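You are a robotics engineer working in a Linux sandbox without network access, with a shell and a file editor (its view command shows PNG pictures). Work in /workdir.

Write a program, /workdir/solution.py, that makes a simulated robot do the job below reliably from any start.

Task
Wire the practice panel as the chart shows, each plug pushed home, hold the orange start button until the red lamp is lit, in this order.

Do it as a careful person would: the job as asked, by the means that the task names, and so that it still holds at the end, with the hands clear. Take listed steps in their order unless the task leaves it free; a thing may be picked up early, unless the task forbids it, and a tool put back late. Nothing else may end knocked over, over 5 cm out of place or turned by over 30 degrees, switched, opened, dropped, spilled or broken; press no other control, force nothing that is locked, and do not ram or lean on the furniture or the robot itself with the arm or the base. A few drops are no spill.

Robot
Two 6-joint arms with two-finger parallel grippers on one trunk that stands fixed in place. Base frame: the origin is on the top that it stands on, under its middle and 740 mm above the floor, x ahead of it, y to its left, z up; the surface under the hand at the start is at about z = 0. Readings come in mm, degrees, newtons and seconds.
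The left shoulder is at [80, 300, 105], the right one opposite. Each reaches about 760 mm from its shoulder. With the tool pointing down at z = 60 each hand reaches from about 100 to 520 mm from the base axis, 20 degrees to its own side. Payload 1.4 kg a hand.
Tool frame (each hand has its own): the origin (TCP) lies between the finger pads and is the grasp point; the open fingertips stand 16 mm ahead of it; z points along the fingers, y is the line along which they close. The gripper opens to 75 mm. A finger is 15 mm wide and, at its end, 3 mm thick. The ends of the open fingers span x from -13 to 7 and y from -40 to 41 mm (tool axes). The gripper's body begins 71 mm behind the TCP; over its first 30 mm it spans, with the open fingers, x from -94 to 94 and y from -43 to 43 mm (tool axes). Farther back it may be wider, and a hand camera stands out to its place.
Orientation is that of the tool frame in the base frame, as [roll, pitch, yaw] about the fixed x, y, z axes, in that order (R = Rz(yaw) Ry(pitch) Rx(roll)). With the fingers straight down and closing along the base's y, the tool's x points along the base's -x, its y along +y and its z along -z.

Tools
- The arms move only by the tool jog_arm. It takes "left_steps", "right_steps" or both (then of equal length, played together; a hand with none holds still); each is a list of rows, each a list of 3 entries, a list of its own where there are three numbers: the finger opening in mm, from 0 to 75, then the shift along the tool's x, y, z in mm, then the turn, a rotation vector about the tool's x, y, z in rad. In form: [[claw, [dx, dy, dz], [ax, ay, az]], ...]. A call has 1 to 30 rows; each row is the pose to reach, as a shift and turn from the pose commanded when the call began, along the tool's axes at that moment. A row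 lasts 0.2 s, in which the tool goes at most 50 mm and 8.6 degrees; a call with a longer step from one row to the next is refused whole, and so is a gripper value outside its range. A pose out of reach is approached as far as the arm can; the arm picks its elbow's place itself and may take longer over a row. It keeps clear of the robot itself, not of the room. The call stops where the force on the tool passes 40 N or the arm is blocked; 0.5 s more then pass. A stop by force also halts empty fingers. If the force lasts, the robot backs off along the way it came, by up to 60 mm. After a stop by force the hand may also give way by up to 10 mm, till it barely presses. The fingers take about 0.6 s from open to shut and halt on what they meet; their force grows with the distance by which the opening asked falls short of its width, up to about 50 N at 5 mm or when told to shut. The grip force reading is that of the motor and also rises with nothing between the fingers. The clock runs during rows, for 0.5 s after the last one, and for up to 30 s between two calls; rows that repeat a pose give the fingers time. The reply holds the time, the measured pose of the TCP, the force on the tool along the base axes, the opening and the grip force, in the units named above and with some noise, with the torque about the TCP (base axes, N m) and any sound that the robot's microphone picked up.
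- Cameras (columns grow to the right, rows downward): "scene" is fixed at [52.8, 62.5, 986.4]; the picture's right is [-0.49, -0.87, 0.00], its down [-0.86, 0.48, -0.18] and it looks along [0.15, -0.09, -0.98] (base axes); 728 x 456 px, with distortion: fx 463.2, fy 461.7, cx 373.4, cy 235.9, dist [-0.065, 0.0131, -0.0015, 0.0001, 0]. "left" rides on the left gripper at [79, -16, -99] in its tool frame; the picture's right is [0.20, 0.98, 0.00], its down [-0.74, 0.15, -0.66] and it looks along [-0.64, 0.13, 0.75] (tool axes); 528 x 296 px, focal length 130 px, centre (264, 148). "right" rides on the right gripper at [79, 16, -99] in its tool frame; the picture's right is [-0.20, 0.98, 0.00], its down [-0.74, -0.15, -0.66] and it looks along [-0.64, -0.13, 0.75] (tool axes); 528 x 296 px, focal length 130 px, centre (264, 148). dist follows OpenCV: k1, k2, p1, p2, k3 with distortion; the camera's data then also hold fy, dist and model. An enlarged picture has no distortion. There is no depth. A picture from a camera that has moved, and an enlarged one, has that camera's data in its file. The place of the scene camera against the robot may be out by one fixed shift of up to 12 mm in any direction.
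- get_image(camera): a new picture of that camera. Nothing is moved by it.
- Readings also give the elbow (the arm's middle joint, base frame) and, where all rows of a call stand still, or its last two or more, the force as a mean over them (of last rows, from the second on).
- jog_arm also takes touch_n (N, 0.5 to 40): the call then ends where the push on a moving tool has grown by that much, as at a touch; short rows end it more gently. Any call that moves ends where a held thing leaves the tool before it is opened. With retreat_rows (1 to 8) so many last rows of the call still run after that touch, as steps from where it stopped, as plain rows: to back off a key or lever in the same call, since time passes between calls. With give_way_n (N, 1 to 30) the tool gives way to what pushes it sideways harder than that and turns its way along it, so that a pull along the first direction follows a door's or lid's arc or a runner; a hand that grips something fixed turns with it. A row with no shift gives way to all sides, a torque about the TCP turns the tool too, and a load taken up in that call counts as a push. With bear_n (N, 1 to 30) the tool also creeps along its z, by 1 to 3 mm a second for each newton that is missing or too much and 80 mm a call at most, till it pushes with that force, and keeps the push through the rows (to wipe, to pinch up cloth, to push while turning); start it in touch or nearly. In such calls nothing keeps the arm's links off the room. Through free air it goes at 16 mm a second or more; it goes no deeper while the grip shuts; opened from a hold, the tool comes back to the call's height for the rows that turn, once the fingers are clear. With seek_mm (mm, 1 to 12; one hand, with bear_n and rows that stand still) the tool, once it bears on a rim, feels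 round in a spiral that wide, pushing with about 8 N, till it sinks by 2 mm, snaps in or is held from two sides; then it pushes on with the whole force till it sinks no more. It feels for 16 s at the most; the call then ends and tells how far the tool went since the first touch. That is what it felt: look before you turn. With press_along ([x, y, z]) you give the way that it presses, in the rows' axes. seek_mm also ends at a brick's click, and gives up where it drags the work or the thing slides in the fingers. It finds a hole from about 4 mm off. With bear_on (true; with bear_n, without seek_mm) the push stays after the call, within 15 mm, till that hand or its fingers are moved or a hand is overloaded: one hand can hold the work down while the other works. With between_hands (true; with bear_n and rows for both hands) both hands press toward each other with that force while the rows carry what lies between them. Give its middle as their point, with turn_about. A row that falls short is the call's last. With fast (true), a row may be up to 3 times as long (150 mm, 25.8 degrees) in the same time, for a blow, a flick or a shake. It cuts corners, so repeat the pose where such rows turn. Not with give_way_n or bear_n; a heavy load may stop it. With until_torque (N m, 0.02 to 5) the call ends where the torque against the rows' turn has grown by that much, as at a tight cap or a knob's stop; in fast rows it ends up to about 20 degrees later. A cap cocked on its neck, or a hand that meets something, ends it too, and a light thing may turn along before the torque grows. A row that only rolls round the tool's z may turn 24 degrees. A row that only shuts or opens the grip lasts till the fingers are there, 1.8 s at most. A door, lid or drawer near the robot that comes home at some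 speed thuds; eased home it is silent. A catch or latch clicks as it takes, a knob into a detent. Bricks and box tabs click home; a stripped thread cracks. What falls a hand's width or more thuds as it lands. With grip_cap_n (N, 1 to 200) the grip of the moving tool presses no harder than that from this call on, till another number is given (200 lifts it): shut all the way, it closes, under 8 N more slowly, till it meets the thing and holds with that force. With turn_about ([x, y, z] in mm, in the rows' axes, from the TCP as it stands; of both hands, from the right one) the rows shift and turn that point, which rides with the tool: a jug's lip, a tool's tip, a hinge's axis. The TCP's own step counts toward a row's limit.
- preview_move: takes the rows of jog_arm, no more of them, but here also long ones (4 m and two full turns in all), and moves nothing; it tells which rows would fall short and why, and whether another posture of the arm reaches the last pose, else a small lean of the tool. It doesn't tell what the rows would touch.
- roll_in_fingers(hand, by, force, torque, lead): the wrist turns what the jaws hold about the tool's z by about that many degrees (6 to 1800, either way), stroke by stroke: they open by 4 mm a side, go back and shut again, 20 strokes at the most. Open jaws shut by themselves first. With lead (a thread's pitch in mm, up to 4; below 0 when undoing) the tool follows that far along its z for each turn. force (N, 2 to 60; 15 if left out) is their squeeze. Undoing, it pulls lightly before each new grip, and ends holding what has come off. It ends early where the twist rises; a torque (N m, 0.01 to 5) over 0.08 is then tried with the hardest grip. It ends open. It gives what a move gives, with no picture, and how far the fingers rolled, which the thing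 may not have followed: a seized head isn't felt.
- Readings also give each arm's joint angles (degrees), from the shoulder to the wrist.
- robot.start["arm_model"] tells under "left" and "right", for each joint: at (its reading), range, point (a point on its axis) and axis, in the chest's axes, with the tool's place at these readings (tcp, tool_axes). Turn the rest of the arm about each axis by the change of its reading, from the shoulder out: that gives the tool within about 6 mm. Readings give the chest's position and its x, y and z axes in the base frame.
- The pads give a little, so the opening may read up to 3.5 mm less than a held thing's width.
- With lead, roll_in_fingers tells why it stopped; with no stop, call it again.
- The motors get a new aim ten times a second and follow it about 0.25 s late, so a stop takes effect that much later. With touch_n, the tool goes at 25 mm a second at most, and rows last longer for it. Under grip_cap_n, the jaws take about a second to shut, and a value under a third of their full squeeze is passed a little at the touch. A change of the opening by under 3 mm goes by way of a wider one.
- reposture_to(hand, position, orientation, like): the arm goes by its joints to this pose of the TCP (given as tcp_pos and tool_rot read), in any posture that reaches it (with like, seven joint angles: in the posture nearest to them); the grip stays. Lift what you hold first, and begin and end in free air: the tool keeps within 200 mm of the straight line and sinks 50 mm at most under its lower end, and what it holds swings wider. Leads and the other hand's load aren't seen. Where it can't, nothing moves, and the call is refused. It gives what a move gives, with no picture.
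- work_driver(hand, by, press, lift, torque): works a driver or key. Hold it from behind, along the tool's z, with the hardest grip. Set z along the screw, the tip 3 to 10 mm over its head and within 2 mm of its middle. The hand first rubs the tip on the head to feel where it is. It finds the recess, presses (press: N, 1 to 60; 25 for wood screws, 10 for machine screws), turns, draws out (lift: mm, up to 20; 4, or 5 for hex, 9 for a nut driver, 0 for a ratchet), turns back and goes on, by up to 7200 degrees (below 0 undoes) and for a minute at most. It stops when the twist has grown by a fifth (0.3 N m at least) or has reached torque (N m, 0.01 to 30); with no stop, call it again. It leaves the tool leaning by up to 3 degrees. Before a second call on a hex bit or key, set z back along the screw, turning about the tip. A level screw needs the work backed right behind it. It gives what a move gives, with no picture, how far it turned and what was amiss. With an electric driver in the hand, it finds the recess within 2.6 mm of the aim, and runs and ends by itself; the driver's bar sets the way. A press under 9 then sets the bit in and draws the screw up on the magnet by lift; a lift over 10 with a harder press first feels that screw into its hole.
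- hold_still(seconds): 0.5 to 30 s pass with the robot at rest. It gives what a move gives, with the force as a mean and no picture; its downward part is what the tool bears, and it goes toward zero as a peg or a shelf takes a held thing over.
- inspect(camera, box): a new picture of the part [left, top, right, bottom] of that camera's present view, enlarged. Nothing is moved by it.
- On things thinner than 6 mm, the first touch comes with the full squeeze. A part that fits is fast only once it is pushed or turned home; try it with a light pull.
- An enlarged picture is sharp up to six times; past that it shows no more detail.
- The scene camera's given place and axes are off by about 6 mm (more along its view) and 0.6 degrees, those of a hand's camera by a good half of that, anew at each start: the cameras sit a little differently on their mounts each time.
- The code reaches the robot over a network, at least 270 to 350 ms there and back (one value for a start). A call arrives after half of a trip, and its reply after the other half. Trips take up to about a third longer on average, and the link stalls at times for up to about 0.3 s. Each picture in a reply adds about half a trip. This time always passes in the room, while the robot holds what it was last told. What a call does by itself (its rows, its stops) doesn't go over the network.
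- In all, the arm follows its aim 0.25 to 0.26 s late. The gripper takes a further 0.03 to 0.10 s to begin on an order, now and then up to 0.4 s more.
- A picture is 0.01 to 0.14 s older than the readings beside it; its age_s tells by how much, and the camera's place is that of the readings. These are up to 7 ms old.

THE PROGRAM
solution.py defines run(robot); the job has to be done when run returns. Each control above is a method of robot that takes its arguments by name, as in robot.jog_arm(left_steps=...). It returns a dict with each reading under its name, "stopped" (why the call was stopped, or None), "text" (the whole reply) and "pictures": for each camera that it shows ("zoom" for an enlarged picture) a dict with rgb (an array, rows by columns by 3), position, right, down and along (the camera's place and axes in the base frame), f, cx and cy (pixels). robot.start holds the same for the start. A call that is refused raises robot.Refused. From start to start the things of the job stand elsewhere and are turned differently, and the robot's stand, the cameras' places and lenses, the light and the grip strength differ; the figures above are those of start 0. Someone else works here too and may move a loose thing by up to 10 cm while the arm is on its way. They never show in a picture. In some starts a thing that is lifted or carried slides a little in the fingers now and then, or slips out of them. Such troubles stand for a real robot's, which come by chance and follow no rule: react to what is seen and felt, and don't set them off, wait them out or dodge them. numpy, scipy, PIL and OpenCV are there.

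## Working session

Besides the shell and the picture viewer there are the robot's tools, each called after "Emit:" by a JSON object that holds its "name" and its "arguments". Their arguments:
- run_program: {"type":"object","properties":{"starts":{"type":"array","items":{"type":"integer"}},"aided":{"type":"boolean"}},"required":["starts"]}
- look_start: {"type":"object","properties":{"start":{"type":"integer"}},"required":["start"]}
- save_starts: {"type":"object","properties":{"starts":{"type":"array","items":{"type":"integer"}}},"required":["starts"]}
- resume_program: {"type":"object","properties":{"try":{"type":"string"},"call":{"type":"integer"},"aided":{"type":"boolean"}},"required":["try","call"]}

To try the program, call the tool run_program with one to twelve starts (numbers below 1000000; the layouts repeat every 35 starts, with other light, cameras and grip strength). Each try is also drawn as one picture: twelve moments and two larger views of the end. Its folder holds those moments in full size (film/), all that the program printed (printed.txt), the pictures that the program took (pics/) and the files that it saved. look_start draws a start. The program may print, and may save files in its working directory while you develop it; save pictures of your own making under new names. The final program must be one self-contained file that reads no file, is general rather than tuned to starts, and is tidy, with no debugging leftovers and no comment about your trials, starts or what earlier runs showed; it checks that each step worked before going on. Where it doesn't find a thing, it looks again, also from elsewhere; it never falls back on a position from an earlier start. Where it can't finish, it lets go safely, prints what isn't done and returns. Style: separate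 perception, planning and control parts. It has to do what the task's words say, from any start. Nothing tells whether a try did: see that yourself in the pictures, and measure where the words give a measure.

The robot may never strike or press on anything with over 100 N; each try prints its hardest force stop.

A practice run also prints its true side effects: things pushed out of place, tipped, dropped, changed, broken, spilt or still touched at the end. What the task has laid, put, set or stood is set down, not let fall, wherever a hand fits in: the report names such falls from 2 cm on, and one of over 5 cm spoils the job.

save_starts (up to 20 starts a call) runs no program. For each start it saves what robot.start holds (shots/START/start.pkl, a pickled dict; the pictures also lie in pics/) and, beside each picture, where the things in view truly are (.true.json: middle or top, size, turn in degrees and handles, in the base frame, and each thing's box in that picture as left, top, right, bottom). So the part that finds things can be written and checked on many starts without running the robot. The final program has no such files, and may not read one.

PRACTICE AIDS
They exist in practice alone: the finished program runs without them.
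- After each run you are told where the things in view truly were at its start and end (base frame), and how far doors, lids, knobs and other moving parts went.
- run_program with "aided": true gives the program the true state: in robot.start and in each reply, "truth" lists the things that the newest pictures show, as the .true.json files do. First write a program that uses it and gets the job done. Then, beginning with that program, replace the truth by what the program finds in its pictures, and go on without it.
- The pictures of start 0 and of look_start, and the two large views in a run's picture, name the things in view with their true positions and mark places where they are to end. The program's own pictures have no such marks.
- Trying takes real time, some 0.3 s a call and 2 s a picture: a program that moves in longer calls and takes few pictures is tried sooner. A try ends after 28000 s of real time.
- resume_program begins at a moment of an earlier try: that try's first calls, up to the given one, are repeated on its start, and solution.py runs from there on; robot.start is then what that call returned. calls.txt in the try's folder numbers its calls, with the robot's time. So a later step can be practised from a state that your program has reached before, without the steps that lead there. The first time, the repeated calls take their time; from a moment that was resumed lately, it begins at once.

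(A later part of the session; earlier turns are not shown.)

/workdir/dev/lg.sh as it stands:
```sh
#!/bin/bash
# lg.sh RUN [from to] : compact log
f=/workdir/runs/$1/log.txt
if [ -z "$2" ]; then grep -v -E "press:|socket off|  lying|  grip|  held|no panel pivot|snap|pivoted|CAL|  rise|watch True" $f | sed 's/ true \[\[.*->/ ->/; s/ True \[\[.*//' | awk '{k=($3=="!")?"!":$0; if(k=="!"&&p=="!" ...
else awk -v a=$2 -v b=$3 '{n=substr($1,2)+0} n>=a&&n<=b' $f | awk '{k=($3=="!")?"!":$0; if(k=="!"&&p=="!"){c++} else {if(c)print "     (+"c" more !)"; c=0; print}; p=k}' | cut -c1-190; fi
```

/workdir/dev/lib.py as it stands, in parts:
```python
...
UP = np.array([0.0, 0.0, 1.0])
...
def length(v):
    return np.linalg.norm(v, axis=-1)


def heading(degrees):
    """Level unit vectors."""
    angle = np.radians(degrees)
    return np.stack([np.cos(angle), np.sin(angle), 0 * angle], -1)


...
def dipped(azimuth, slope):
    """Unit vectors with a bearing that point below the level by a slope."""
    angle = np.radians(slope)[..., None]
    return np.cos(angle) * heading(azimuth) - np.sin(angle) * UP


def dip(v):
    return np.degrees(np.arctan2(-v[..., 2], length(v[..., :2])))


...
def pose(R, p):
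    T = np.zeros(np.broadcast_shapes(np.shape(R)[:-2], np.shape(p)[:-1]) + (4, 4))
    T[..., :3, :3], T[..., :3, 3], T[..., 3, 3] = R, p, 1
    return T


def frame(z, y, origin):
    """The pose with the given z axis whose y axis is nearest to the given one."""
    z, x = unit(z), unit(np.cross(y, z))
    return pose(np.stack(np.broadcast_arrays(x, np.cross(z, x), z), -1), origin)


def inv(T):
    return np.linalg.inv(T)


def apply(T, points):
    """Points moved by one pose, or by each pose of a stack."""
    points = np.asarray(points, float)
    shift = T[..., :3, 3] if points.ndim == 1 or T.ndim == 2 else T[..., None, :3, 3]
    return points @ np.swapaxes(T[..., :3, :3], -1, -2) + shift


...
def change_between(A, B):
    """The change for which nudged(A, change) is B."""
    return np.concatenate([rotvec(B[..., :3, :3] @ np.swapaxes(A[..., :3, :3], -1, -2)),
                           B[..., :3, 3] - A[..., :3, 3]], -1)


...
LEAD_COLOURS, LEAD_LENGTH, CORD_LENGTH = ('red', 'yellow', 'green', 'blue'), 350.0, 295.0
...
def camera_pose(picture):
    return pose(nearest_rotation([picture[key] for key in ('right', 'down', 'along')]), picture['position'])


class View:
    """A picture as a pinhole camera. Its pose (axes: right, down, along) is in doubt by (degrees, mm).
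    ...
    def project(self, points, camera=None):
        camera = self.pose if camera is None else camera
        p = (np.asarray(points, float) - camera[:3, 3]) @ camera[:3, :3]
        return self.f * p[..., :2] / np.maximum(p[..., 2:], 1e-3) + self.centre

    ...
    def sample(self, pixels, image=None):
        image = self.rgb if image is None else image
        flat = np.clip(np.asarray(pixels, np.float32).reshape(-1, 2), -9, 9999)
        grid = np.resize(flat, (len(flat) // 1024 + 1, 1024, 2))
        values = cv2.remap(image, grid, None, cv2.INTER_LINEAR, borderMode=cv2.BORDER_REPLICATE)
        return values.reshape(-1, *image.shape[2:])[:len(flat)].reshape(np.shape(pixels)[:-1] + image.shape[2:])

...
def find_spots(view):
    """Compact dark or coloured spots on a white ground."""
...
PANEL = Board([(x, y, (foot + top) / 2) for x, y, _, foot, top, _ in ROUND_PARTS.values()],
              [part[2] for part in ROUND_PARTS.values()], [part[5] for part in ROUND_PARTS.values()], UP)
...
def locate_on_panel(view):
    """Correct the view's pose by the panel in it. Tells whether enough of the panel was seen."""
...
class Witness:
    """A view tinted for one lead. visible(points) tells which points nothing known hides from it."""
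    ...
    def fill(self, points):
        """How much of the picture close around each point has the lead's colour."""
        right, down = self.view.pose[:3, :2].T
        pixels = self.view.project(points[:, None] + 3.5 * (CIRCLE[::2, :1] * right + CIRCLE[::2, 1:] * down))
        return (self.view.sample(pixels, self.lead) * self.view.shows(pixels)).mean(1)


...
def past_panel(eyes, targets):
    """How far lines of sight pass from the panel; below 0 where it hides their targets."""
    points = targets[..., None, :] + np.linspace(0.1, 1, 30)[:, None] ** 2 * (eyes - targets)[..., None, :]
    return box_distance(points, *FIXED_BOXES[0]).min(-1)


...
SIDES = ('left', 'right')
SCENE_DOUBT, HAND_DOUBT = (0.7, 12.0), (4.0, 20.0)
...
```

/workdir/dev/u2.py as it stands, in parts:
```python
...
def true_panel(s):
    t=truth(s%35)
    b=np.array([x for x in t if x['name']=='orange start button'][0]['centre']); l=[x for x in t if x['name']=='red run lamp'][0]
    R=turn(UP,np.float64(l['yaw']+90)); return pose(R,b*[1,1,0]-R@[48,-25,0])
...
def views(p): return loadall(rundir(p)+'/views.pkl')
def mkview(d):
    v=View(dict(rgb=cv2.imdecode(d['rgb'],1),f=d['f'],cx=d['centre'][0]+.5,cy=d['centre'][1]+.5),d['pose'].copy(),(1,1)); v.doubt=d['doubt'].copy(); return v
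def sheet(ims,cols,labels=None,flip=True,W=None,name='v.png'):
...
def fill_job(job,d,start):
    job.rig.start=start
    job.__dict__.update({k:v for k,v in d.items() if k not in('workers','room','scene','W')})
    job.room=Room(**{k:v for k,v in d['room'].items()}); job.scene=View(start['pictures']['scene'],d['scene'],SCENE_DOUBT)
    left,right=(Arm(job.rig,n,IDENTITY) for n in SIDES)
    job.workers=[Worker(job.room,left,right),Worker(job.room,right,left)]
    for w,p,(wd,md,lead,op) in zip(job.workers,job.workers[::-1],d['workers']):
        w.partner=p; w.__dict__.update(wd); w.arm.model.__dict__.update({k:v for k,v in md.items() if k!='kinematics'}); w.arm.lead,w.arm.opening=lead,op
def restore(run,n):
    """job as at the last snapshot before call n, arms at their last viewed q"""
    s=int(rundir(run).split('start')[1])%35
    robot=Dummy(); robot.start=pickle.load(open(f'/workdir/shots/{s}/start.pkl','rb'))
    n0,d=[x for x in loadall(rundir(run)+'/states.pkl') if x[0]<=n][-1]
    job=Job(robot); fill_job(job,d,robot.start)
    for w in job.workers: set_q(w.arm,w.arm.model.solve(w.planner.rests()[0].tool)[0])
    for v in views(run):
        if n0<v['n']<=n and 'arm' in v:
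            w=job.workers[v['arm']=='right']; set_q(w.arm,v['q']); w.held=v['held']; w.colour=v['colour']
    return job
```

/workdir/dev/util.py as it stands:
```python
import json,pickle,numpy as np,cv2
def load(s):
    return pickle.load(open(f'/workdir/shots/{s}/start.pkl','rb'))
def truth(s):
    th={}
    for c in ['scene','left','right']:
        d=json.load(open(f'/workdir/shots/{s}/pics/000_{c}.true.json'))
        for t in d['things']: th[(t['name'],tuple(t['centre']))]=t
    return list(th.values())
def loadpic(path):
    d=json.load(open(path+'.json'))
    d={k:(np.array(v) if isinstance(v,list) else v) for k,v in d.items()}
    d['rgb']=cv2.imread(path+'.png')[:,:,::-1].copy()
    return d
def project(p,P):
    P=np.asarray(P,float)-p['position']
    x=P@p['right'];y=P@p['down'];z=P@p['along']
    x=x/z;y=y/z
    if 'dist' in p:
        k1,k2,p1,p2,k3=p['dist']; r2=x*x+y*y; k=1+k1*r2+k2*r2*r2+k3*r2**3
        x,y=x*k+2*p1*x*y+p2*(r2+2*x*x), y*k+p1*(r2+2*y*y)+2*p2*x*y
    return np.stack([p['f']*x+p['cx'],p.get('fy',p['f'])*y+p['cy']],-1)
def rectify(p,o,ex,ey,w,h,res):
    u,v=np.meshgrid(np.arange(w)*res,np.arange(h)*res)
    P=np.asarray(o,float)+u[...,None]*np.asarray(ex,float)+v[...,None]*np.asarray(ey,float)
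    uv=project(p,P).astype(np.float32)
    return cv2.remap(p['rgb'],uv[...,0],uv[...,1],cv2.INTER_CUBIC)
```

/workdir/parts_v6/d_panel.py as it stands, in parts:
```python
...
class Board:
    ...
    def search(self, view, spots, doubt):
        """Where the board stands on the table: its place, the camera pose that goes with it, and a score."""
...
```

```bash
cd /workdir/dev && python - <<'EOF'
from u2 import *
V=views('034_start164'); ims=[];labs=[]
for d in V:
    if d['n'] in (531,532,535,536,605,615,616) or 603<=d['n']<=606 and d['kind']=='scene':
        v=mkview(d); im=v.rgb.copy()
        for c in LEAD_COLOURS:
            for p in d['true'][c]: cv2.circle(im,tuple(np.round(v.project(apply(p,[0,0,-8.]))).astype(int).tolist()),9,(255,0,255),1)
        ims.append(im); labs.append('%d %s'%(d['n'],d['kind'])); print(d['n'],d['kind'],v.eye)
V=views('034_start162')
for d in V:
    if d['n'] in (99,100,101):
        v=mkview(d); im=v.rgb.copy()
        for p in d['true']['green']: cv2.circle(im,tuple(np.round(v.project(apply(p,[0,0,-8.]))).astype(int).tolist()),9,(255,0,255),1)
        ims.append(im); labs.append('162: %d %s'%(d['n'],d['kind']))
sheet(ims,3,labs,flip=False)
EOF
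dev=1; cd /workdir; dev/lg.sh 034_start164 0 60 | cut -c1-220 | head; grep STEP runs/034_start164/log.txt | cut -c1-150 | head -8
```

```text
531 scene [-320.3 -821.3  301.5]
532 scene [-320.3 -821.3  301.5]
535 sight_lying [-14.2 434.9 203.9]
536 sight_lying [-14.2 434.9 203.9]
605 scene [-320.3 -821.3  301.5]
606 scene [-320.3 -821.3  301.5]
615 sight_lying [-139.5 -309.3  215.5]
616 sight_lying [-139.5 -309.3  215.5]
[29 78s] STUDY CHART
[33 92s] CAL left 4 [ 0.7  0.1 -0.5 -0.3  0.9  2.7  0.7 -0.2 -0.1 20.6 64.8  0.3] [ 80.2 -16.9 -98.3]
[33 92s] CAL right 4 [-0.9  0.   0.3  1.  -0.2  2.  -0.7 -0.3 -0.1 23.4 59.   0.3] [  85.7   17.3 -104.2]
[35 92s] STEP green [[46, -231, 6, -164, 1], [62, -279, 6, -164, 2]] true [[46, -209, 6, -162, 0], [61, -255, 6, -162, 0]] -> ('right', 'right', 'RUN X1', [46, -231], 'cost 50.8 grasp 3.4 op
[37 100s]   lying [45, -211, 6, -162, -1] others 1 true [[46, -209, 6, -162, 0], [61, -255, 6, -162, 0]]
[40 104s]   lying [45, -211, 6, -162, -2] others 1 true [[46, -209, 6, -162, 0], [61, -255, 6, -162, 0]]
[44 111s]   press: lead [-0.1 -0.1  3.5] at [  59.9 -205.9   17.6] F [0.4 0.1 5.7] T [-0.05, -0.08, -0.03]
[45 113s]   press: lead [-2.1 -0.9  7.5] at [  60.3 -206.    17.2] F [-0.8  0.8  7.3] T [-0.04, -0.11, 0.02]
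[46 114s]   grip ang 84.0 back 23.0 sunk 0.0 at [  61.1 -206.9   17. ]
[46 114s]   grip: lean 0 open 27 cost 3.6
[35 92s] STEP green [[46, -231, 6, -164, 1], [62, -279, 6, -164, 2]] true [[46, -209, 6, -162, 0], [61, -255, 6, -162, 0]] -> ('right', 'right', 'RUN 
[134 270s] STEP green [[56, -265, 6, -83, 2]] true [[-8, -75, 63, -169, 89], [55, -243, 6, -86, 0]] -> ('right', 'right', 'START 14', [56, -265], 'cos
[189 381s] STEP blue [[-177, -308, 7, -143, 0], [-146, -348, 7, -142, 0]] true [[-167, -281, 6, -143, 0], [-138, -319, 6, -143, 0]] -> ('right', 'righ
[245 494s] STEP yellow [] true [[-62, 287, 6, -166, 0]] -> None
[253 525s] STEP yellow [[-50, 240, 7, -167, 0], [-61, 286, 6, -162, -1]] true [] -> ('left', 'left', 'FUSE 2', [-50, 240], 'cost 51.1 grasp 2.5 open 2
[312 637s] STEP yellow [] true [[-48, 76, 63, 119, 90]] -> None
[319 666s] STEP yellow [[-18, 272, 8, 159, 2]] true [[-18, 271, 6, -12, 0]] -> ('left', 'left', 'START 13', [-18, 272], 'cost 73.3 grasp 2.8 open 27 a
[348 723s] STEP yellow [] true [[-48, 76, 63, 119, 90]] -> None
```

View /workdir/dev/v.png

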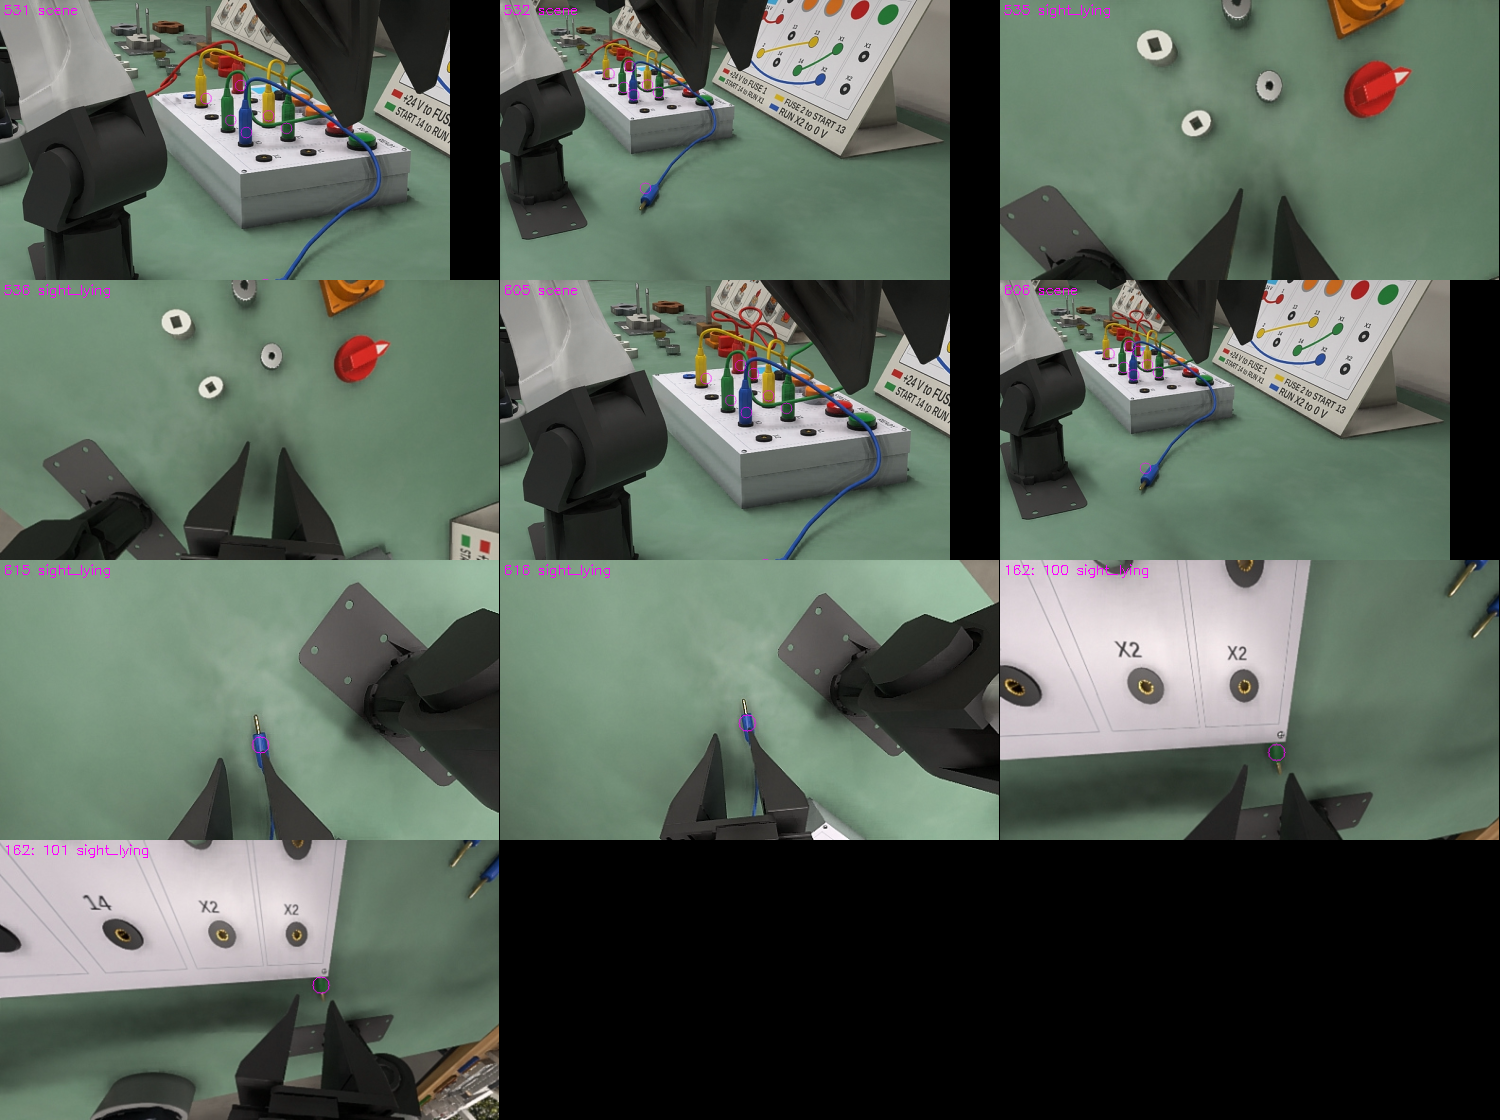

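```bash
cd /workdir && cat parts/d_panel.py; grep -h CAL runs/03[134]_start*/log.txt | awk '{print}' | python -c "
import sys,re
import glob
for f in sorted(glob.glob('/workdir/runs/03[134]_start*/log.txt')+glob.glob('/workdir/runs/026_start*/log.txt')):
    for l in open(f):
        if 'CAL left' in l:
            e=[float(x) for x in re.search(r'left \d+ \[(.*?)\]',l)[1].split()]
            if max(abs(e[9]),abs(e[10]))>12: print(f.split('/')[-2],e[6:])
"
```

```text
# ======================================================================================================
# Perception: the panel and the chart
# ======================================================================================================


class Board:
    """A flat pattern of spots: their places in its own frame, radii and colours, and its face's normal."""

    def __init__(self, points, radii, colours, normal):
        self.points, self.radii = np.array(points, float), np.array(radii, float)
        self.colours, self.normal = np.array(colours), normal

    def match(self, view, spots, place, camera, slack):
        """Parts and spots that agree in colour, size and place (slack in mm at the board), and a score."""
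        points = apply(place, self.points)
        local = apply(inv(camera), points)
        seen = unit(np.c_[(spots.pixels - view.centre) / view.f, np.ones(len(spots.radii))])
        miss = length(unit(local)[:, None] - seen) * length(local)[:, None]
        slant = np.abs(unit(points - camera[:3, 3]) @ (place[:3, :3] @ self.normal))
        radii = self.radii * view.f / length(local) * np.sqrt((slant + 0.15) / np.maximum(unit(local)[:, 2], 0.1) ** 3)
        ratio = (spots.radii + 0.5) / (radii[:, None] + 0.5)
        miss[(self.colours[:, None] != spots.colours) | (ratio < 0.62) | (ratio > 1.45)] = np.inf
        nearest = miss.argmin(1)
        parts = np.flatnonzero((miss.min(1) < slack) & (miss.argmin(0)[nearest] == np.arange(len(points))))
        return parts, nearest[parts], float(np.sum(1 - 0.6 * miss[parts, nearest[parts]] / slack))

    def fit_camera(self, view, spots, place, camera, doubt):
        """The camera pose that explains the spots best, near the view's own; and its score."""
        change = change_between(view.pose, camera)
        for slack in (15, 9):
            parts, hits, _ = self.match(view, spots, place, nudged(view.pose, change), slack)
            points, noise = apply(place, self.points[parts]), 0.3 + 0.04 * spots.radii[hits, None]

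            def misfit(c):
                return np.r_[((view.project(points, nudged(view.pose, c)) - spots.pixels[hits]) / noise).ravel(), c / doubt]
            change = least_squares(misfit, change, loss='soft_l1', x_scale=doubt, max_nfev=25).x
        camera = nudged(view.pose, change)
        return camera, self.match(view, spots, place, camera, 6)[2]

    def search(self, view, spots, doubt):
        """Where the board stands on the table: its place, the camera pose that goes with it, and a score."""
        options = [(i, view.on_level(spots.pixels[j], self.points[i, 2]) * [1, 1, 0])
                   for i, j in zip(*np.nonzero(self.colours[:, None] == spots.colours)) if self.colours[i] != 'dark']
        places = []
        for n, (i, p) in enumerate(options):
            for k, q in options[:n]:
                a, b = self.points[[i, k]] * [1, 1, 0]
                if length(b - a) > 40 and 0.82 < length(q - p) / length(b - a) < 1.2:
                    places.append(placed(turn(UP, bearing(q - p) - bearing(b - a)), (a + b) / 2, (p + q) / 2))
        places.sort(key=lambda place: -self.match(view, spots, place, view.pose, 15)[2])
        results = [(place, *self.fit_camera(view, spots, place, view.pose, doubt)) for place in places[:4]]
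        return max(results, key=lambda result: result[2], default=(None, None, 0))

    def locate_camera(self, view, spots):
        """The camera's true pose from the board at the origin, and a score."""
        distances = length(self.points - view.eye)
        drawn, seen = unit(self.points - view.eye), view.rays(spots.pixels)
        near = length(drawn[:, None] - seen) < (10 + view.doubt[3]) / distances[:, None] + 2.5 * np.radians(view.doubt[0])
        cameras = [nudged(view.pose, np.r_[np.degrees(np.cross(seen[j], drawn[i])), 0, 0, 0])
                   for i, j in zip(*np.nonzero(near & (self.colours[:, None] == spots.colours)))]
        cameras.sort(key=lambda camera: -self.match(view, spots, IDENTITY, camera, 15)[2])
        results = [self.fit_camera(view, spots, IDENTITY, camera, view.doubt) for camera in cameras[:3]]
        return max(results, key=lambda result: result[1], default=(view.pose, 0))


PANEL = Board([(x, y, (foot + top) / 2) for x, y, _, foot, top, _ in ROUND_PARTS.values()],
              [part[2] for part in ROUND_PARTS.values()], [part[5] for part in ROUND_PARTS.values()], UP)
CHART = Board([on_chart(*part[:2]) for part in ROUND_PARTS.values()],
              [CHART_SCALE * part[2] for part in ROUND_PARTS.values()],
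              [part[5] for part in ROUND_PARTS.values()], CHART_NORMAL)


def round_outline(name, eye):
    """The silhouette of a round part: points, outward directions, and which of them face the eye."""
    x, y, radius, foot, top, _ = ROUND_PARTS[name]
    out = heading(np.arange(28) * 360 / 28)
    near = out[:, :2] @ (eye[:2] - [x, y]) > radius
    return [x, y, 0] + radius * out + np.where(near, foot, top)[:, None] * UP, out, near


def square_outline(middle, half, count):
    out = np.repeat(heading(np.arange(4) * 90.0), count, 0)
    along = np.tile(np.linspace(-0.85, 0.85, count), 4)[:, None] * np.cross(UP, out)
    return middle + (out + along) * np.r_[half, 0], out


def panel_outline(eye):
    """Points on the panel's level edges, and the directions in which they get lighter."""
    pieces = [round_outline(name, eye)[:2] for name in SOCKETS]
    for name in ('FUSE', 'RUN', 'READY'):
        points, out, near = round_outline(name, eye)
        pieces.append((points[near], out[near]))
    pieces.append(square_outline(top_of('SUPPLY'), [15, 15], 6))
    points, out = square_outline(PANEL_TOP * UP, PANEL_HALF, 16)
    return tuple(map(np.concatenate, zip(*pieces, (points, -out))))


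def refine_on_panel(view, camera):
    """Sharpen a camera pose on the panel's edges. Gives the pose and how many edges agree with it."""
    image = np.log(view.rgb.min(2).astype(np.float32) + 20)
    change, agreeing = change_between(view.pose, camera), 0
    for reach in (2.5, 1.0):
        points, out = panel_outline(camera[:3, 3])
        seen = view.shows(view.project(points, camera), 3) & ((points - camera[:3, 3]) @ camera[:3, 2] > 15)
        if seen.sum() < 20:
            return camera, 0
        points, out = points[seen], out[seen]
        pixels = view.project(points, camera)
        normals = unit(view.project(points + 0.05 * np.cross(UP, out), camera) - pixels) @ [[0, -1], [1, 0]]
        normals *= np.sign(((view.project(points + 0.05 * out, camera) - pixels) * normals).sum(1))[:, None]
        scale = view.f / np.median(length(points - camera[:3, 3]))
        edges, heights = find_edges(view, image, pixels, normals, np.ceil(1 + reach * scale))
        points, normals, edges = (a[heights > 0.15] for a in (points, normals, edges))
        if len(points) < 20:
            return camera, 0
        edges = centre_edges(view, edges, normals)

        def misfit(c):
            miss = ((view.project(points, nudged(view.pose, c)) - edges) * normals).sum(1)
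            return np.r_[miss / (0.25 + 0.08 * scale), c / view.doubt]
        result = least_squares(misfit, change, loss='cauchy', x_scale=view.doubt, max_nfev=20)
        change, agreeing = result.x, int((np.abs(result.fun[:-6]) < 2).sum())
        camera = nudged(view.pose, change)
    return camera, agreeing


def find_panel(view):
    """The panel's place in the frame of the view's pose, or None."""
    place, _, score = PANEL.search(view, find_spots(view), view.doubt)
    return place if score >= 9 else None


def locate_on_panel(view):
    """Correct the view's pose by the panel in it. Tells whether enough of the panel was seen."""
    camera, score = PANEL.locate_camera(view, find_spots(view))
    known = bool(view.doubt[0] < 2)
    starts = [camera] * (score >= (2 if known else 5)) + [view.pose] * (known and score < 5)
    camera, agreeing = max((refine_on_panel(view, start) for start in starts), key=lambda r: r[1], default=(None, 0))
    if agreeing >= 50 and (np.abs(change_between(view.pose, camera)) < 4 * view.doubt).all():
        view.pose, view.located = camera, True
    return view.located


def read_chart(view):
    """The chart's place and its wiring {colour: two sockets}; either is None where it was not made out."""
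    place, camera, score = CHART.search(view, find_spots(view), np.repeat([3.0, 15.0], 3))
    if score < 5.5:
        return None, None
    ends = {}
    for name, (x, y) in SOCKETS.items():
        disc, paper = (view.project(apply(place, [on_chart(*xy) for xy in [x, y] + radius * CIRCLE]), camera)
                       for radius in (4.5, 12))
        around = view.sample(paper).astype(float)
        white = np.median(around[np.argsort(around.min(1))[len(CIRCLE) // 2:]], 0)
        readable = view.shows(disc).all() and white.min() > 0.75 * white.max()
        ends.setdefault(colour_name(np.median(view.sample(disc), 0), white) if readable else 'unseen', []).append(name)
    ends.pop('dark', None)
    whole = sorted(ends) == sorted(LEAD_COLOURS) and all(len(pair) == 2 for pair in ends.values())
    sheet = view.pose @ inv(camera) @ place
    middle = apply(sheet, on_chart(0, 0)) * [1, 1, 0]
    return placed(turn(UP, bearing(sheet[:3, 1]) - 90), on_chart(0, 0) * [1, 1, 0], middle), ends if whole else None


def lamp_is_lit(view):
    """A lit lamp outshines the panel around it, so that as much of its red lens as is in view looks white."""
    lens = top_of('RUN') + np.concatenate([radius * heading(np.arange(24) * 15.0) for radius in (3, 6, 9, 11)])
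    around = top_of('RUN') * [1, 1, 0] + PANEL_TOP * UP + 21 * heading(np.arange(24) * 15.0)
    glow = view.sample(view.project(lens)) / np.percentile(view.sample(view.project(around)), 70, axis=0)
    white, red = np.mean(glow.min(1) > 0.85), np.mean(glow[:, 0] > 2 * glow[:, 1])
    return view.located and white > max(0.2, 2 * red)
026_start1 [0.4, 0.2, 0.1, 9.4, 18.7, 0.3]
026_start13 [0.4, -0.6, -0.0, 14.2, -2.6, -0.1]
026_start22 [0.5, -0.5, 0.0, 22.7, -10.1, 0.5]
026_start3 [0.2, -0.6, 0.1, -26.3, -16.8, -0.2]
026_start5 [0.3, -0.9, -0.0, -7.3, 16.9, -0.7]
026_start7 [0.3, -0.6, 0.0, 14.2, -2.7, -0.4]
026_start9 [0.1, -0.0, -0.1, 12.1, -4.3, -1.2]
031_start17 [0.2, -0.3, 0.0, 15.2, -3.5, -0.2]
031_start20 [1.0, -0.2, 0.0, -25.3, 13.3, 0.7]
031_start21 [0.4, -0.3, -0.1, 26.7, 4.2, -1.0]
031_start22 [0.5, -0.5, 0.0, 22.5, -10.5, 0.5]
033_start115 [0.6, -0.2, -0.1, 4.1, 17.6, 0.2]
033_start116 [1.3, -0.3, 0.0, -2.2, -16.6, 0.4]
033_start127 [0.7, -0.6, -0.1, 18.6, -9.7, 0.1]
033_start128 [0.5, -0.2, 0.1, -30.1, -10.1, -0.1]
033_start129 [0.3, -0.5, -0.0, -10.1, 17.3, -0.1]
033_start133 [0.3, 0.1, -0.0, -13.5, 4.7, 0.2]
033_start134 [0.9, 0.2, -0.0, 13.9, -5.6, -0.1]
033_start136 [0.7, -0.1, -0.1, 16.1, 2.4, 0.2]
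033_start137 [0.1, -0.3, -0.0, -10.6, 16.5, -0.1]
034_start150 [0.3, -0.3, -0.1, 20.6, 7.4, 0.1]
034_start151 [0.6, -0.2, 0.1, 16.8, -22.9, 0.1]
034_start162 [1.2, -0.0, 0.1, 17.5, -5.7, 0.5]
034_start164 [0.7, -0.2, -0.1, 20.6, 64.8, 0.3]
034_start172 [0.6, -0.4, -0.1, -10.3, -13.0, -0.4]
034_start174 [0.6, -0.2, -0.1, 12.4, -12.8, 0.1]
```

Emit:
{"name": "save_starts", "arguments": {"starts": [164]}}

```text
shots/164: start.pkl, pics/000_scene.true.json, pics/000_right.true.json, pics/000_left.true.json
```

```bash
cd /workdir/dev && cat > t46.py <<'EOF'
from u2 import *
for s in map(int,sys.argv[1:]):
    st=pickle.load(open(f'/workdir/shots/{s}/start.pkl','rb')); P=true_panel(s); print('start',s,'true panel',P[:3,3])
    for cam,doubt in zip(('scene',*SIDES),(SCENE_DOUBT,HAND_DOUBT,HAND_DOUBT)):
        pic=st['pictures'][cam]; v=View(pic,camera_pose(pic),doubt)
        place,camera,score=PANEL.search(v,find_spots(v),v.doubt)
        if place is not None:
            corr=v.pose@inv(camera)@place
            print(' ',cam,'score %.1f'%score,'place err',change_between(P,place),'via camera',change_between(P,corr), 'cam',change_between(v.pose,camera))
    pic=st['pictures']['scene']; v=View(pic,inv(P)@camera_pose(pic),SCENE_DOUBT); p0=v.pose
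    print('  locate from true',locate_on_panel(v),change_between(p0,v.pose),'eye',v.eye)
EOF
python t46.py 164 24 3 20 21 23; python - <<'EOF'
from u2 import *
for d in views('034_start164'):
    if d['kind']=='scene' and d['n'] in (30,34,35,606):
        v=mkview(d); p0=v.pose; v.doubt=np.repeat([1.0,20.],3); print(d['n'],locate_on_panel(v),change_between(p0,v.pose))
EOF
```

```text
start 164 true panel [285. -90.   0.]
  scene score 12.6 place err [ 0.   0.  -0.9 22.6 58.8  0. ] via camera [ 0.1  0.6 -0.2  1.   8.3 14.7] cam [ -0.1  -0.6  -0.6  10.8  54.2 -16.7]
  left score 2.9 place err [  0.    0.  -25.8 250.2 747.6   0. ] via camera [  0.8  11.  -26.6 232.2 739.7  15.2] cam [ -3.2 -10.5   0.9 -11.6  15.4 -33.6]
  right score 2.0 place err [  0.    0.  -44.5 103.2  -7.7   0. ] via camera [  0.2  -0.  -44.5 102.3  -9.2   1.6] cam [-0.1  0.1  0.   1.3  2.  -1. ]
  locate from true True [ -0.1  -0.3   0.1  -0.5  -8.2 -15.2] eye [-310.7 -765.7  286.3]
start 24 true panel [285. -90.   0.]
  scene score 17.3 place err [ 0.   0.   0.  -9.2 -3.7  0. ] via camera [  0.    0.2  -0.1 -11.1  -3.1   6.9] cam [-0.  -0.2  0.1 -1.  -0.3 -7.5]
  left score 2.8 place err [  0.    0.  -66.8 258.5 778.6   0. ] via camera [  3.8   2.6 -70.3 292.  829.7 -15.6] cam [ -4.3  -0.1   3.5  -5.5 -47.7  49.5]
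  right score 1.0 place err [  -0.    -0.  -119.   158.8 -141.3    0. ] via camera [   1.1   -0.8 -119.4  174.1 -144.2    2.1] cam [  0.2   1.1   0.4 -10.6   1.2   0.4]
  locate from true True [-0.2 -0.4  0.   5.4  6.6 -9.8] eye [-193.4  100.5  988.4]
start 3 true panel [285. -90.   0.]
  scene score 17.4 place err [  0.    0.    0.5  -7.6 -16.4   0. ] via camera [ -0.1   0.2   0.6  -4.7 -16.9  -8.9] cam [ 0.1 -0.2 -0.1 -5.7 -0.7  8.2]
  left score 2.0 place err [  0.    0.   -5.9  47.4 497.4   0. ] via camera [  0.1  -0.   -5.8  46.6 496.1   2.2] cam [-0.1  0.  -0.   0.8  1.7 -1.9]
  right score 2.0 place err [ 0.   0.  -1.1  4.7 -1.   0. ] via camera [-0.1  0.  -1.2  4.9  0.1 -2.2] cam [ 0.1 -0.   0.  -0.1 -1.4  1.8]
  locate from true True [ 0.6 -0.4 -0.5 -2.2  8.7  6.5] eye [-268.5   24.3 1011. ]
start 20 true panel [285. -90.   0.]
  scene score 17.4 place err [  0.    0.    0.  -22.   13.3   0. ] via camera [  0.1   0.1   0.  -22.8  13.2   2.9] cam [-0.1 -0.1  0.  -1.3  1.6 -3.3]
  left score 2.8 place err [  0.    0.  -61.1 237.2 799.8   0. ] via camera [  4.2   2.2 -65.5 266.5 849.7 -13.6] cam [ -4.5   0.2   4.5   9.  -46.8  52.2]
  right score 2.0 place err [  0.    0.  151.2 201.6  63.5   0. ] via camera [ -2.4   7.6 153.  205.9  78.6 -21.7] cam [  5.8   0.4  -2.  -12.7 -32.1  -5.1]
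  locate from true True [-0.5 -0.4 -0.1 16.7 -5.  -5.9] eye [-194.8   36.8  998.7]
start 21 true panel [285.  10.   0.]
  scene score 17.4 place err [ 0.   0.  -0.9  2.8  3.2  0. ] via camera [-0.   0.1 -0.7  2.2  2.5  3.1] cam [ 0.  -0.1 -0.1 -0.9  1.2 -3.3]
  left score 2.0 place err [  0.    0.   -3.6  49.7 467.6   0. ] via camera [ -0.3   0.   -3.7  50.6 469.7  -2. ] cam [ 0.3 -0.   0.1 -0.5 -3.1  1. ]
  locate from true True [-0.   0.1  0.7  2.4 -4.7 -3.4] eye [-222.9 -225.4 1021.5]
start 23 true panel [349.7 229.6   0. ]
  scene score 16.1 place err [ 0.   0.   0.5 13.  15.   0. ] via camera [ 0.5  0.1  0.5  2.1  9.3 15.5] cam [ -0.5  -0.1  -0.    9.2  13.5 -13.4]
  left score 10.2 place err [ 0.   0.  -2.8 -9.4  5.5  0. ] via camera [  4.    2.8  -1.  -10.    5.8  -1.5] cam [-4.1 -2.7 -1.7 -8.2 16.2 -3.5]
  locate from true True [ -0.5   0.3  -0.6   2.4   0.5 -10.4] eye [-133.6 -582.   803.4]
30 False [0. 0. 0. 0. 0. 0.]
34 True [ -0.1  -0.4  -0.6  10.8  55.4 -15.5]
35 True [ -0.1  -0.3  -0.6  10.8  55.  -15.1]
606 True [ -0.1  -0.4  -0.7   9.9  56.  -15.7]
```

```bash
cd /workdir/dev && cat > t47.py <<'EOF'
from u2 import *
R=pickle.load(open('r34.pkl','rb'))
def err(r,f):
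    if f is None: return None
    if r['true'] is None: return (99,99)
    return length(apply(f.pose,[0,0,-8.])-apply(r['true'],[0,0,-8.])),abs(dip(f.pose[:3,2])-dip(r['true'][:3,2]))
def pick(r,old,kd,kl):
    F=[f for f in r['fits'] if old or not f['old']]
    def sc(f):
        lk=f['lk'] if old else f['lk'][:r['new']]; vis=f['vis'][:len(lk)]
        return f['fit'].whole_worth-kd*length(f['fit'].middle-r['around'])+kl*(lk[vis].mean() if vis.any() else 0)
    return max(F,key=sc)['fit'] if F else None
for old,kd,kl in [(0,.003,0),(0,.012,0),(1,.003,0),(1,.012,0),(1,.02,0),(1,.012,1),(0,.012,1),(1,.012,2),(1,.02,2)]:
    E=[err(r,pick(r,old,kd,kl)) for r in R]
    e=np.array([x for x in E if x is not None])
    print(old,kd,kl,'none',[(r['run'][9:],r['n']) for r,x in zip(R,E) if x is None and r['true'] is not None],'pos',np.percentile(e[:,0],[50,90]),'dip',np.percentile(e[:,1],[50,90]),[(r['run'][9:],r['n'],round(x[0]),round(x[1])) for r,x in zip(R,E) if x is not None and (x[0]>3.5 or x[1]>10)])
EOF
python t47.py; python - <<'EOF'
from u2 import *
for d in views('034_start162'):
    if d['n'] in (100,101):
        v=mkview(d); p=[p for p in d['true']['green'] if p[2,3]<20][0]
        plug=frame(dipped(np.float64(-179),np.float64(-2)),UP,np.array([-121,-154,6])+8*heading(-179.))
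        points=apply(plug,np.r_[-4:-31:-3.0][:,None]*UP); print(v.doubt,past_panel(v.eye,points),np.round(Witness(v,'green').fill(points),2).tolist(), v.sample(v.project(points))[:3])
EOF
```

```text
0 0.003 0 none [('171', 168)] pos [1.1 2.9] dip [0.9 4.4] [('140', 203, 47, 4), ('149', 163, 1, 11), ('153', 169, 27, 0), ('153', 200, 26, 0), ('153', 545, 4, 7), ('166', 35, 9, 0)]
0 0.012 0 none [('171', 168)] pos [1.1 2.8] dip [0.9 4.4] [('140', 203, 4, 1), ('149', 163, 1, 11), ('153', 169, 27, 0), ('153', 200, 26, 0), ('153', 545, 4, 7), ('166', 35, 9, 0)]
1 0.003 0 none [] pos [0.9 2.1] dip [0.8 2.8] [('153', 169, 27, 0), ('153', 200, 26, 0), ('164', 506, 99, 99), ('166', 35, 9, 0)]
1 0.012 0 none [] pos [0.9 1.8] dip [0.8 2.8] [('153', 169, 27, 0), ('153', 200, 26, 0), ('164', 506, 99, 99)]
1 0.02 0 none [] pos [0.9 1.8] dip [0.8 2.8] [('153', 169, 27, 0), ('153', 200, 26, 0), ('164', 506, 99, 99)]
1 0.012 1 none [] pos [0.9 1.9] dip [0.8 2.7] [('153', 169, 27, 0), ('153', 200, 26, 0), ('164', 506, 99, 99)]
0 0.012 1 none [('171', 168)] pos [1.2 2.9] dip [0.9 3. ] [('140', 203, 4, 1), ('149', 163, 1, 11), ('153', 169, 27, 0), ('153', 200, 26, 0), ('153', 545, 4, 7), ('166', 35, 9, 0)]
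1 0.012 2 none [] pos [0.9 1.8] dip [0.7 2. ] [('153', 169, 27, 0), ('153', 200, 26, 0), ('164', 506, 99, 99)]
1 0.02 2 none [] pos [0.9 1.8] dip [0.8 2. ] [('153', 169, 27, 0), ('153', 200, 26, 0), ('164', 506, 99, 99)]
[1. 1. 1. 5. 5. 5.] [11.1  9.4  7.3  5.3  3.3  1.8  1.2 -1.1 -3.3] [0.11999999731779099, 0.20000000298023224, 0.28999999165534973, 0.36000001430511475, 0.4000000059604645, 0.27000001072883606, 0.18000000715255737, 0.0, 0.0] [[53 67 55]
 [46 57 47]
 [41 52 42]]
[1. 1. 1. 5. 5. 5.] [11.1  9.4  7.3  5.3  3.3  1.7  1.2 -1.  -3.3] [0.10999999940395355, 0.1899999976158142, 0.27000001072883606, 0.3499999940395355, 0.3700000047683716, 0.25, 0.14000000059604645, 0.0, 0.0] [[54 65 55]
 [50 61 51]
 [49 61 50]]
```

```bash
cd /workdir/dev && python - <<'EOF'
from u2 import *
ims=[];labs=[]
for run,ns in (('034_start149',(94,97,102,138)),('034_start153',(169,173,176)),('034_start151',(500,503,506)),('034_start171',(130,133))):
    for d in views(run):
        if d['n'] in ns:
            v=mkview(d); ims.append(v.rgb); labs.append('%s %d %s'%(run[9:],d['n'],d['kind']))
sheet(ims,3,labs,flip=True)
EOF
cd /workdir; dev/lg.sh 034_start149 140 200 | grep -v -E "pair" | cut -c1-200 | head -30;  dev/lg.sh 034_start153 180 260 | grep -v -E "pair|press" | cut -c1-220 | head -30
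```

```text
[143 319s]   press: lead [ 0.  -0.8 15. ] at [  84.  -159.    27.9] F [ 1.3 -2.9  8.9] T [-0.18, 0.08, 0.07]
[144 321s]   press: lead [-2.6  4.2 22.3] at [  84.3 -160.1   26.6] F [ 1.2 -2.1 10.8] T [-0.22, 0.08, 0.1]
[145 323s]   (raise) the green plug is not in the fingers
[150 333s] STEP green [] true [[-8, -75, 63, -131, 89], [64, -158, 6, -171, 0]] -> None
[150 333s] HANDSEARCH green
[163 373s]   no panel look_around
[163 373s] VERIFY green [65, -159, 5, -174, -2] -> [[62, -160, 8, -168, -6]] true [[-8, -75, 63, -131, 89], [64, -158, 6, -171, 0]]
[164 382s] STEP green [[62, -160, 8, -168, -6]] true [[-8, -75, 63, -131, 89], [64, -158, 6, -171, 0]] -> ('left', 'left', 'START 14', [62, -160], 'cost 56.0 grasp 34.3 open 19 angle -114')
[167 394s]   (raise) the left arm fell short on its way
[177 421s] VERIFY blue [44, -188, 6, -151, -1] -> [[44, -188, 6, -151, 0]] true [[43, -188, 6, -152, 1], [77, -205, 6, -137, 0]]
[178 433s] STEP blue [[44, -188, 6, -151, 0], [78, -205, 6, -137, 0]] true [[43, -188, 6, -152, 1], [77, -205, 6, -137, 0]] -> ('left', 'left', 'RUN X2', [44, -188], 'cost 40.5 grasp 9.3 ope
[181 442s]   lying [43, -189, 5, -150, 1] others 2 true [[43, -188, 6, -152, 1], [77, -205, 6, -137, 0]]
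[185 450s]   lying [46, -188, 6, -150, 2] others 1 true [[43, -188, 6, -152, 1], [77, -205, 6, -137, 0]]
[190 460s]   press: lead [ 0.5 -1.6  2.4] at [  57.8 -183.2   16.9] F [ 0.  -4.3  3. ] T [0.05, 0.11, 0.03]
[191 462s]   press: lead [ 4.6 -2.5 11.6] at [  57.5 -183.2   16.4] F [ 0.5 -4.   4.9] T [0.07, 0.09, -0.01]
[192 464s]   grip ang -103.6 back 23.0 sunk 0.0 at [  56.5 -182.1   16.5]
[192 464s]   grip: lean 0 open 27 cost 9.4
[194 466s]   held ang -103.5 back 22.1 sunk -0.3 y-0.0 b0.88 p0.25 v1 gap 10.9
[196 479s]   press: lead [ 0.2 -1.2  5.6] at [ -90.3 -221.8   20.5] F [ 1.2 -1.   0.2] T [0.07, -0.01, 0.04]
[198 483s] LAID [ -90.8 -222.    77. ] [[-99, -222, 6, 175, 1], [27, -302, 7, -138, 0]]
[181 405s]   (raise) the blue plug is not in the fingers
[194 443s] VERIFY blue [24, -185, 6, -151, -2] -> [[23, -185, 7, -151, 0]] true [[29, -160, 6, 10, 0], [23, -186, 6, 29, 0]]
[200 462s] VERIFY blue [30, -160, 6, -170, -1] -> [[24, -185, 5, -151, 0]] true [[29, -160, 6, 10, 0], [23, -186, 6, 29, 0]]
[201 469s] STEP blue [[23, -185, 7, -151, 0], [24, -185, 5, -151, 0]] true [[29, -160, 6, 10, 0], [23, -186, 6, 29, 0]] -> ('right', 'right', 'RUN X2', [23, -185], 'cost 39.0 grasp 11.8 open
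[203 475s]   lying [24, -185, 6, -150, 1] others 1 true [[29, -160, 6, 10, 0], [23, -186, 6, 29, 0]]
[206 479s]   lying [23, -186, 6, -151, 0] others 1 true [[29, -160, 6, 10, 0], [23, -186, 6, 29, 0]]
[213 492s]   grip ang 113.7 back 23.0 sunk 0.0 at [  33.1 -183.8   16.7]
[213 492s]   grip: lean -0 open 19 cost 17.0
[218 507s] DRAGGED True [[13, -159, 6, -20, 0], [-5, -234, 6, 32, 0]]
[227 532s] VERIFY blue [15, -159, 6, 160, -1] -> [[13, -160, 7, 162, -1]] true [[13, -159, 6, -20, 0], [-5, -234, 6, 32, 0]]
[228 541s] STEP blue [[13, -160, 7, 162, -1], [-4, -233, 6, -148, -2]] true [[13, -159, 6, -20, 0], [-5, -234, 6, 32, 0]] -> ('right', 'right', 'RUN X2', [13, -160], 'cost 27.5 grasp 11.0 op
[230 548s]   lying [14, -159, 6, 160, -1] others 1 true [[13, -159, 6, -20, 0], [-5, -234, 6, 32, 0]]
[233 552s]   lying [14, -159, 6, 160, -1] others 1 true [[13, -159, 6, -20, 0], [-5, -234, 6, 32, 0]]
[238 562s]   grip ang 67.6 back 23.0 sunk 0.0 at [  30.5 -170.4   17.3]
[238 562s]   grip: lean 7 open 19 cost 11.5
[243 576s] DRAGGED True [[-1, -219, 6, -23, 0], [-28, -264, 6, 10, 0]]
[246 580s] STEP blue [[0, -219, 6, 158, -1]] true [[-1, -219, 6, -23, 0], [-28, -264, 6, 10, 0]] -> ('right', 'right', 'RUN X2', [0, -219], 'cost 40.5 grasp 2.8 open 27 angle 67')
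[248 589s]   lying [-2, -220, 6, 157, 0] others 1 true [[-1, -219, 6, -23, 0], [-28, -264, 6, 10, 0]]
[251 593s]   lying [-2, -220, 6, 157, -1] others 1 true [[-1, -219, 6, -23, 0], [-28, -264, 6, 10, 0]]
[256 602s]   grip ang 66.5 back 23.0 sunk -0.0 at [  15.1 -228.1   17.3]
[256 602s]   grip: lean 0 open 27 cost 2.6
[258 605s]   held ang 67.1 back 24.3 sunk -5.1 y-0.1 b0.81 p0.58 v1 gap 11.1
[260 611s]   no panel pivot
```

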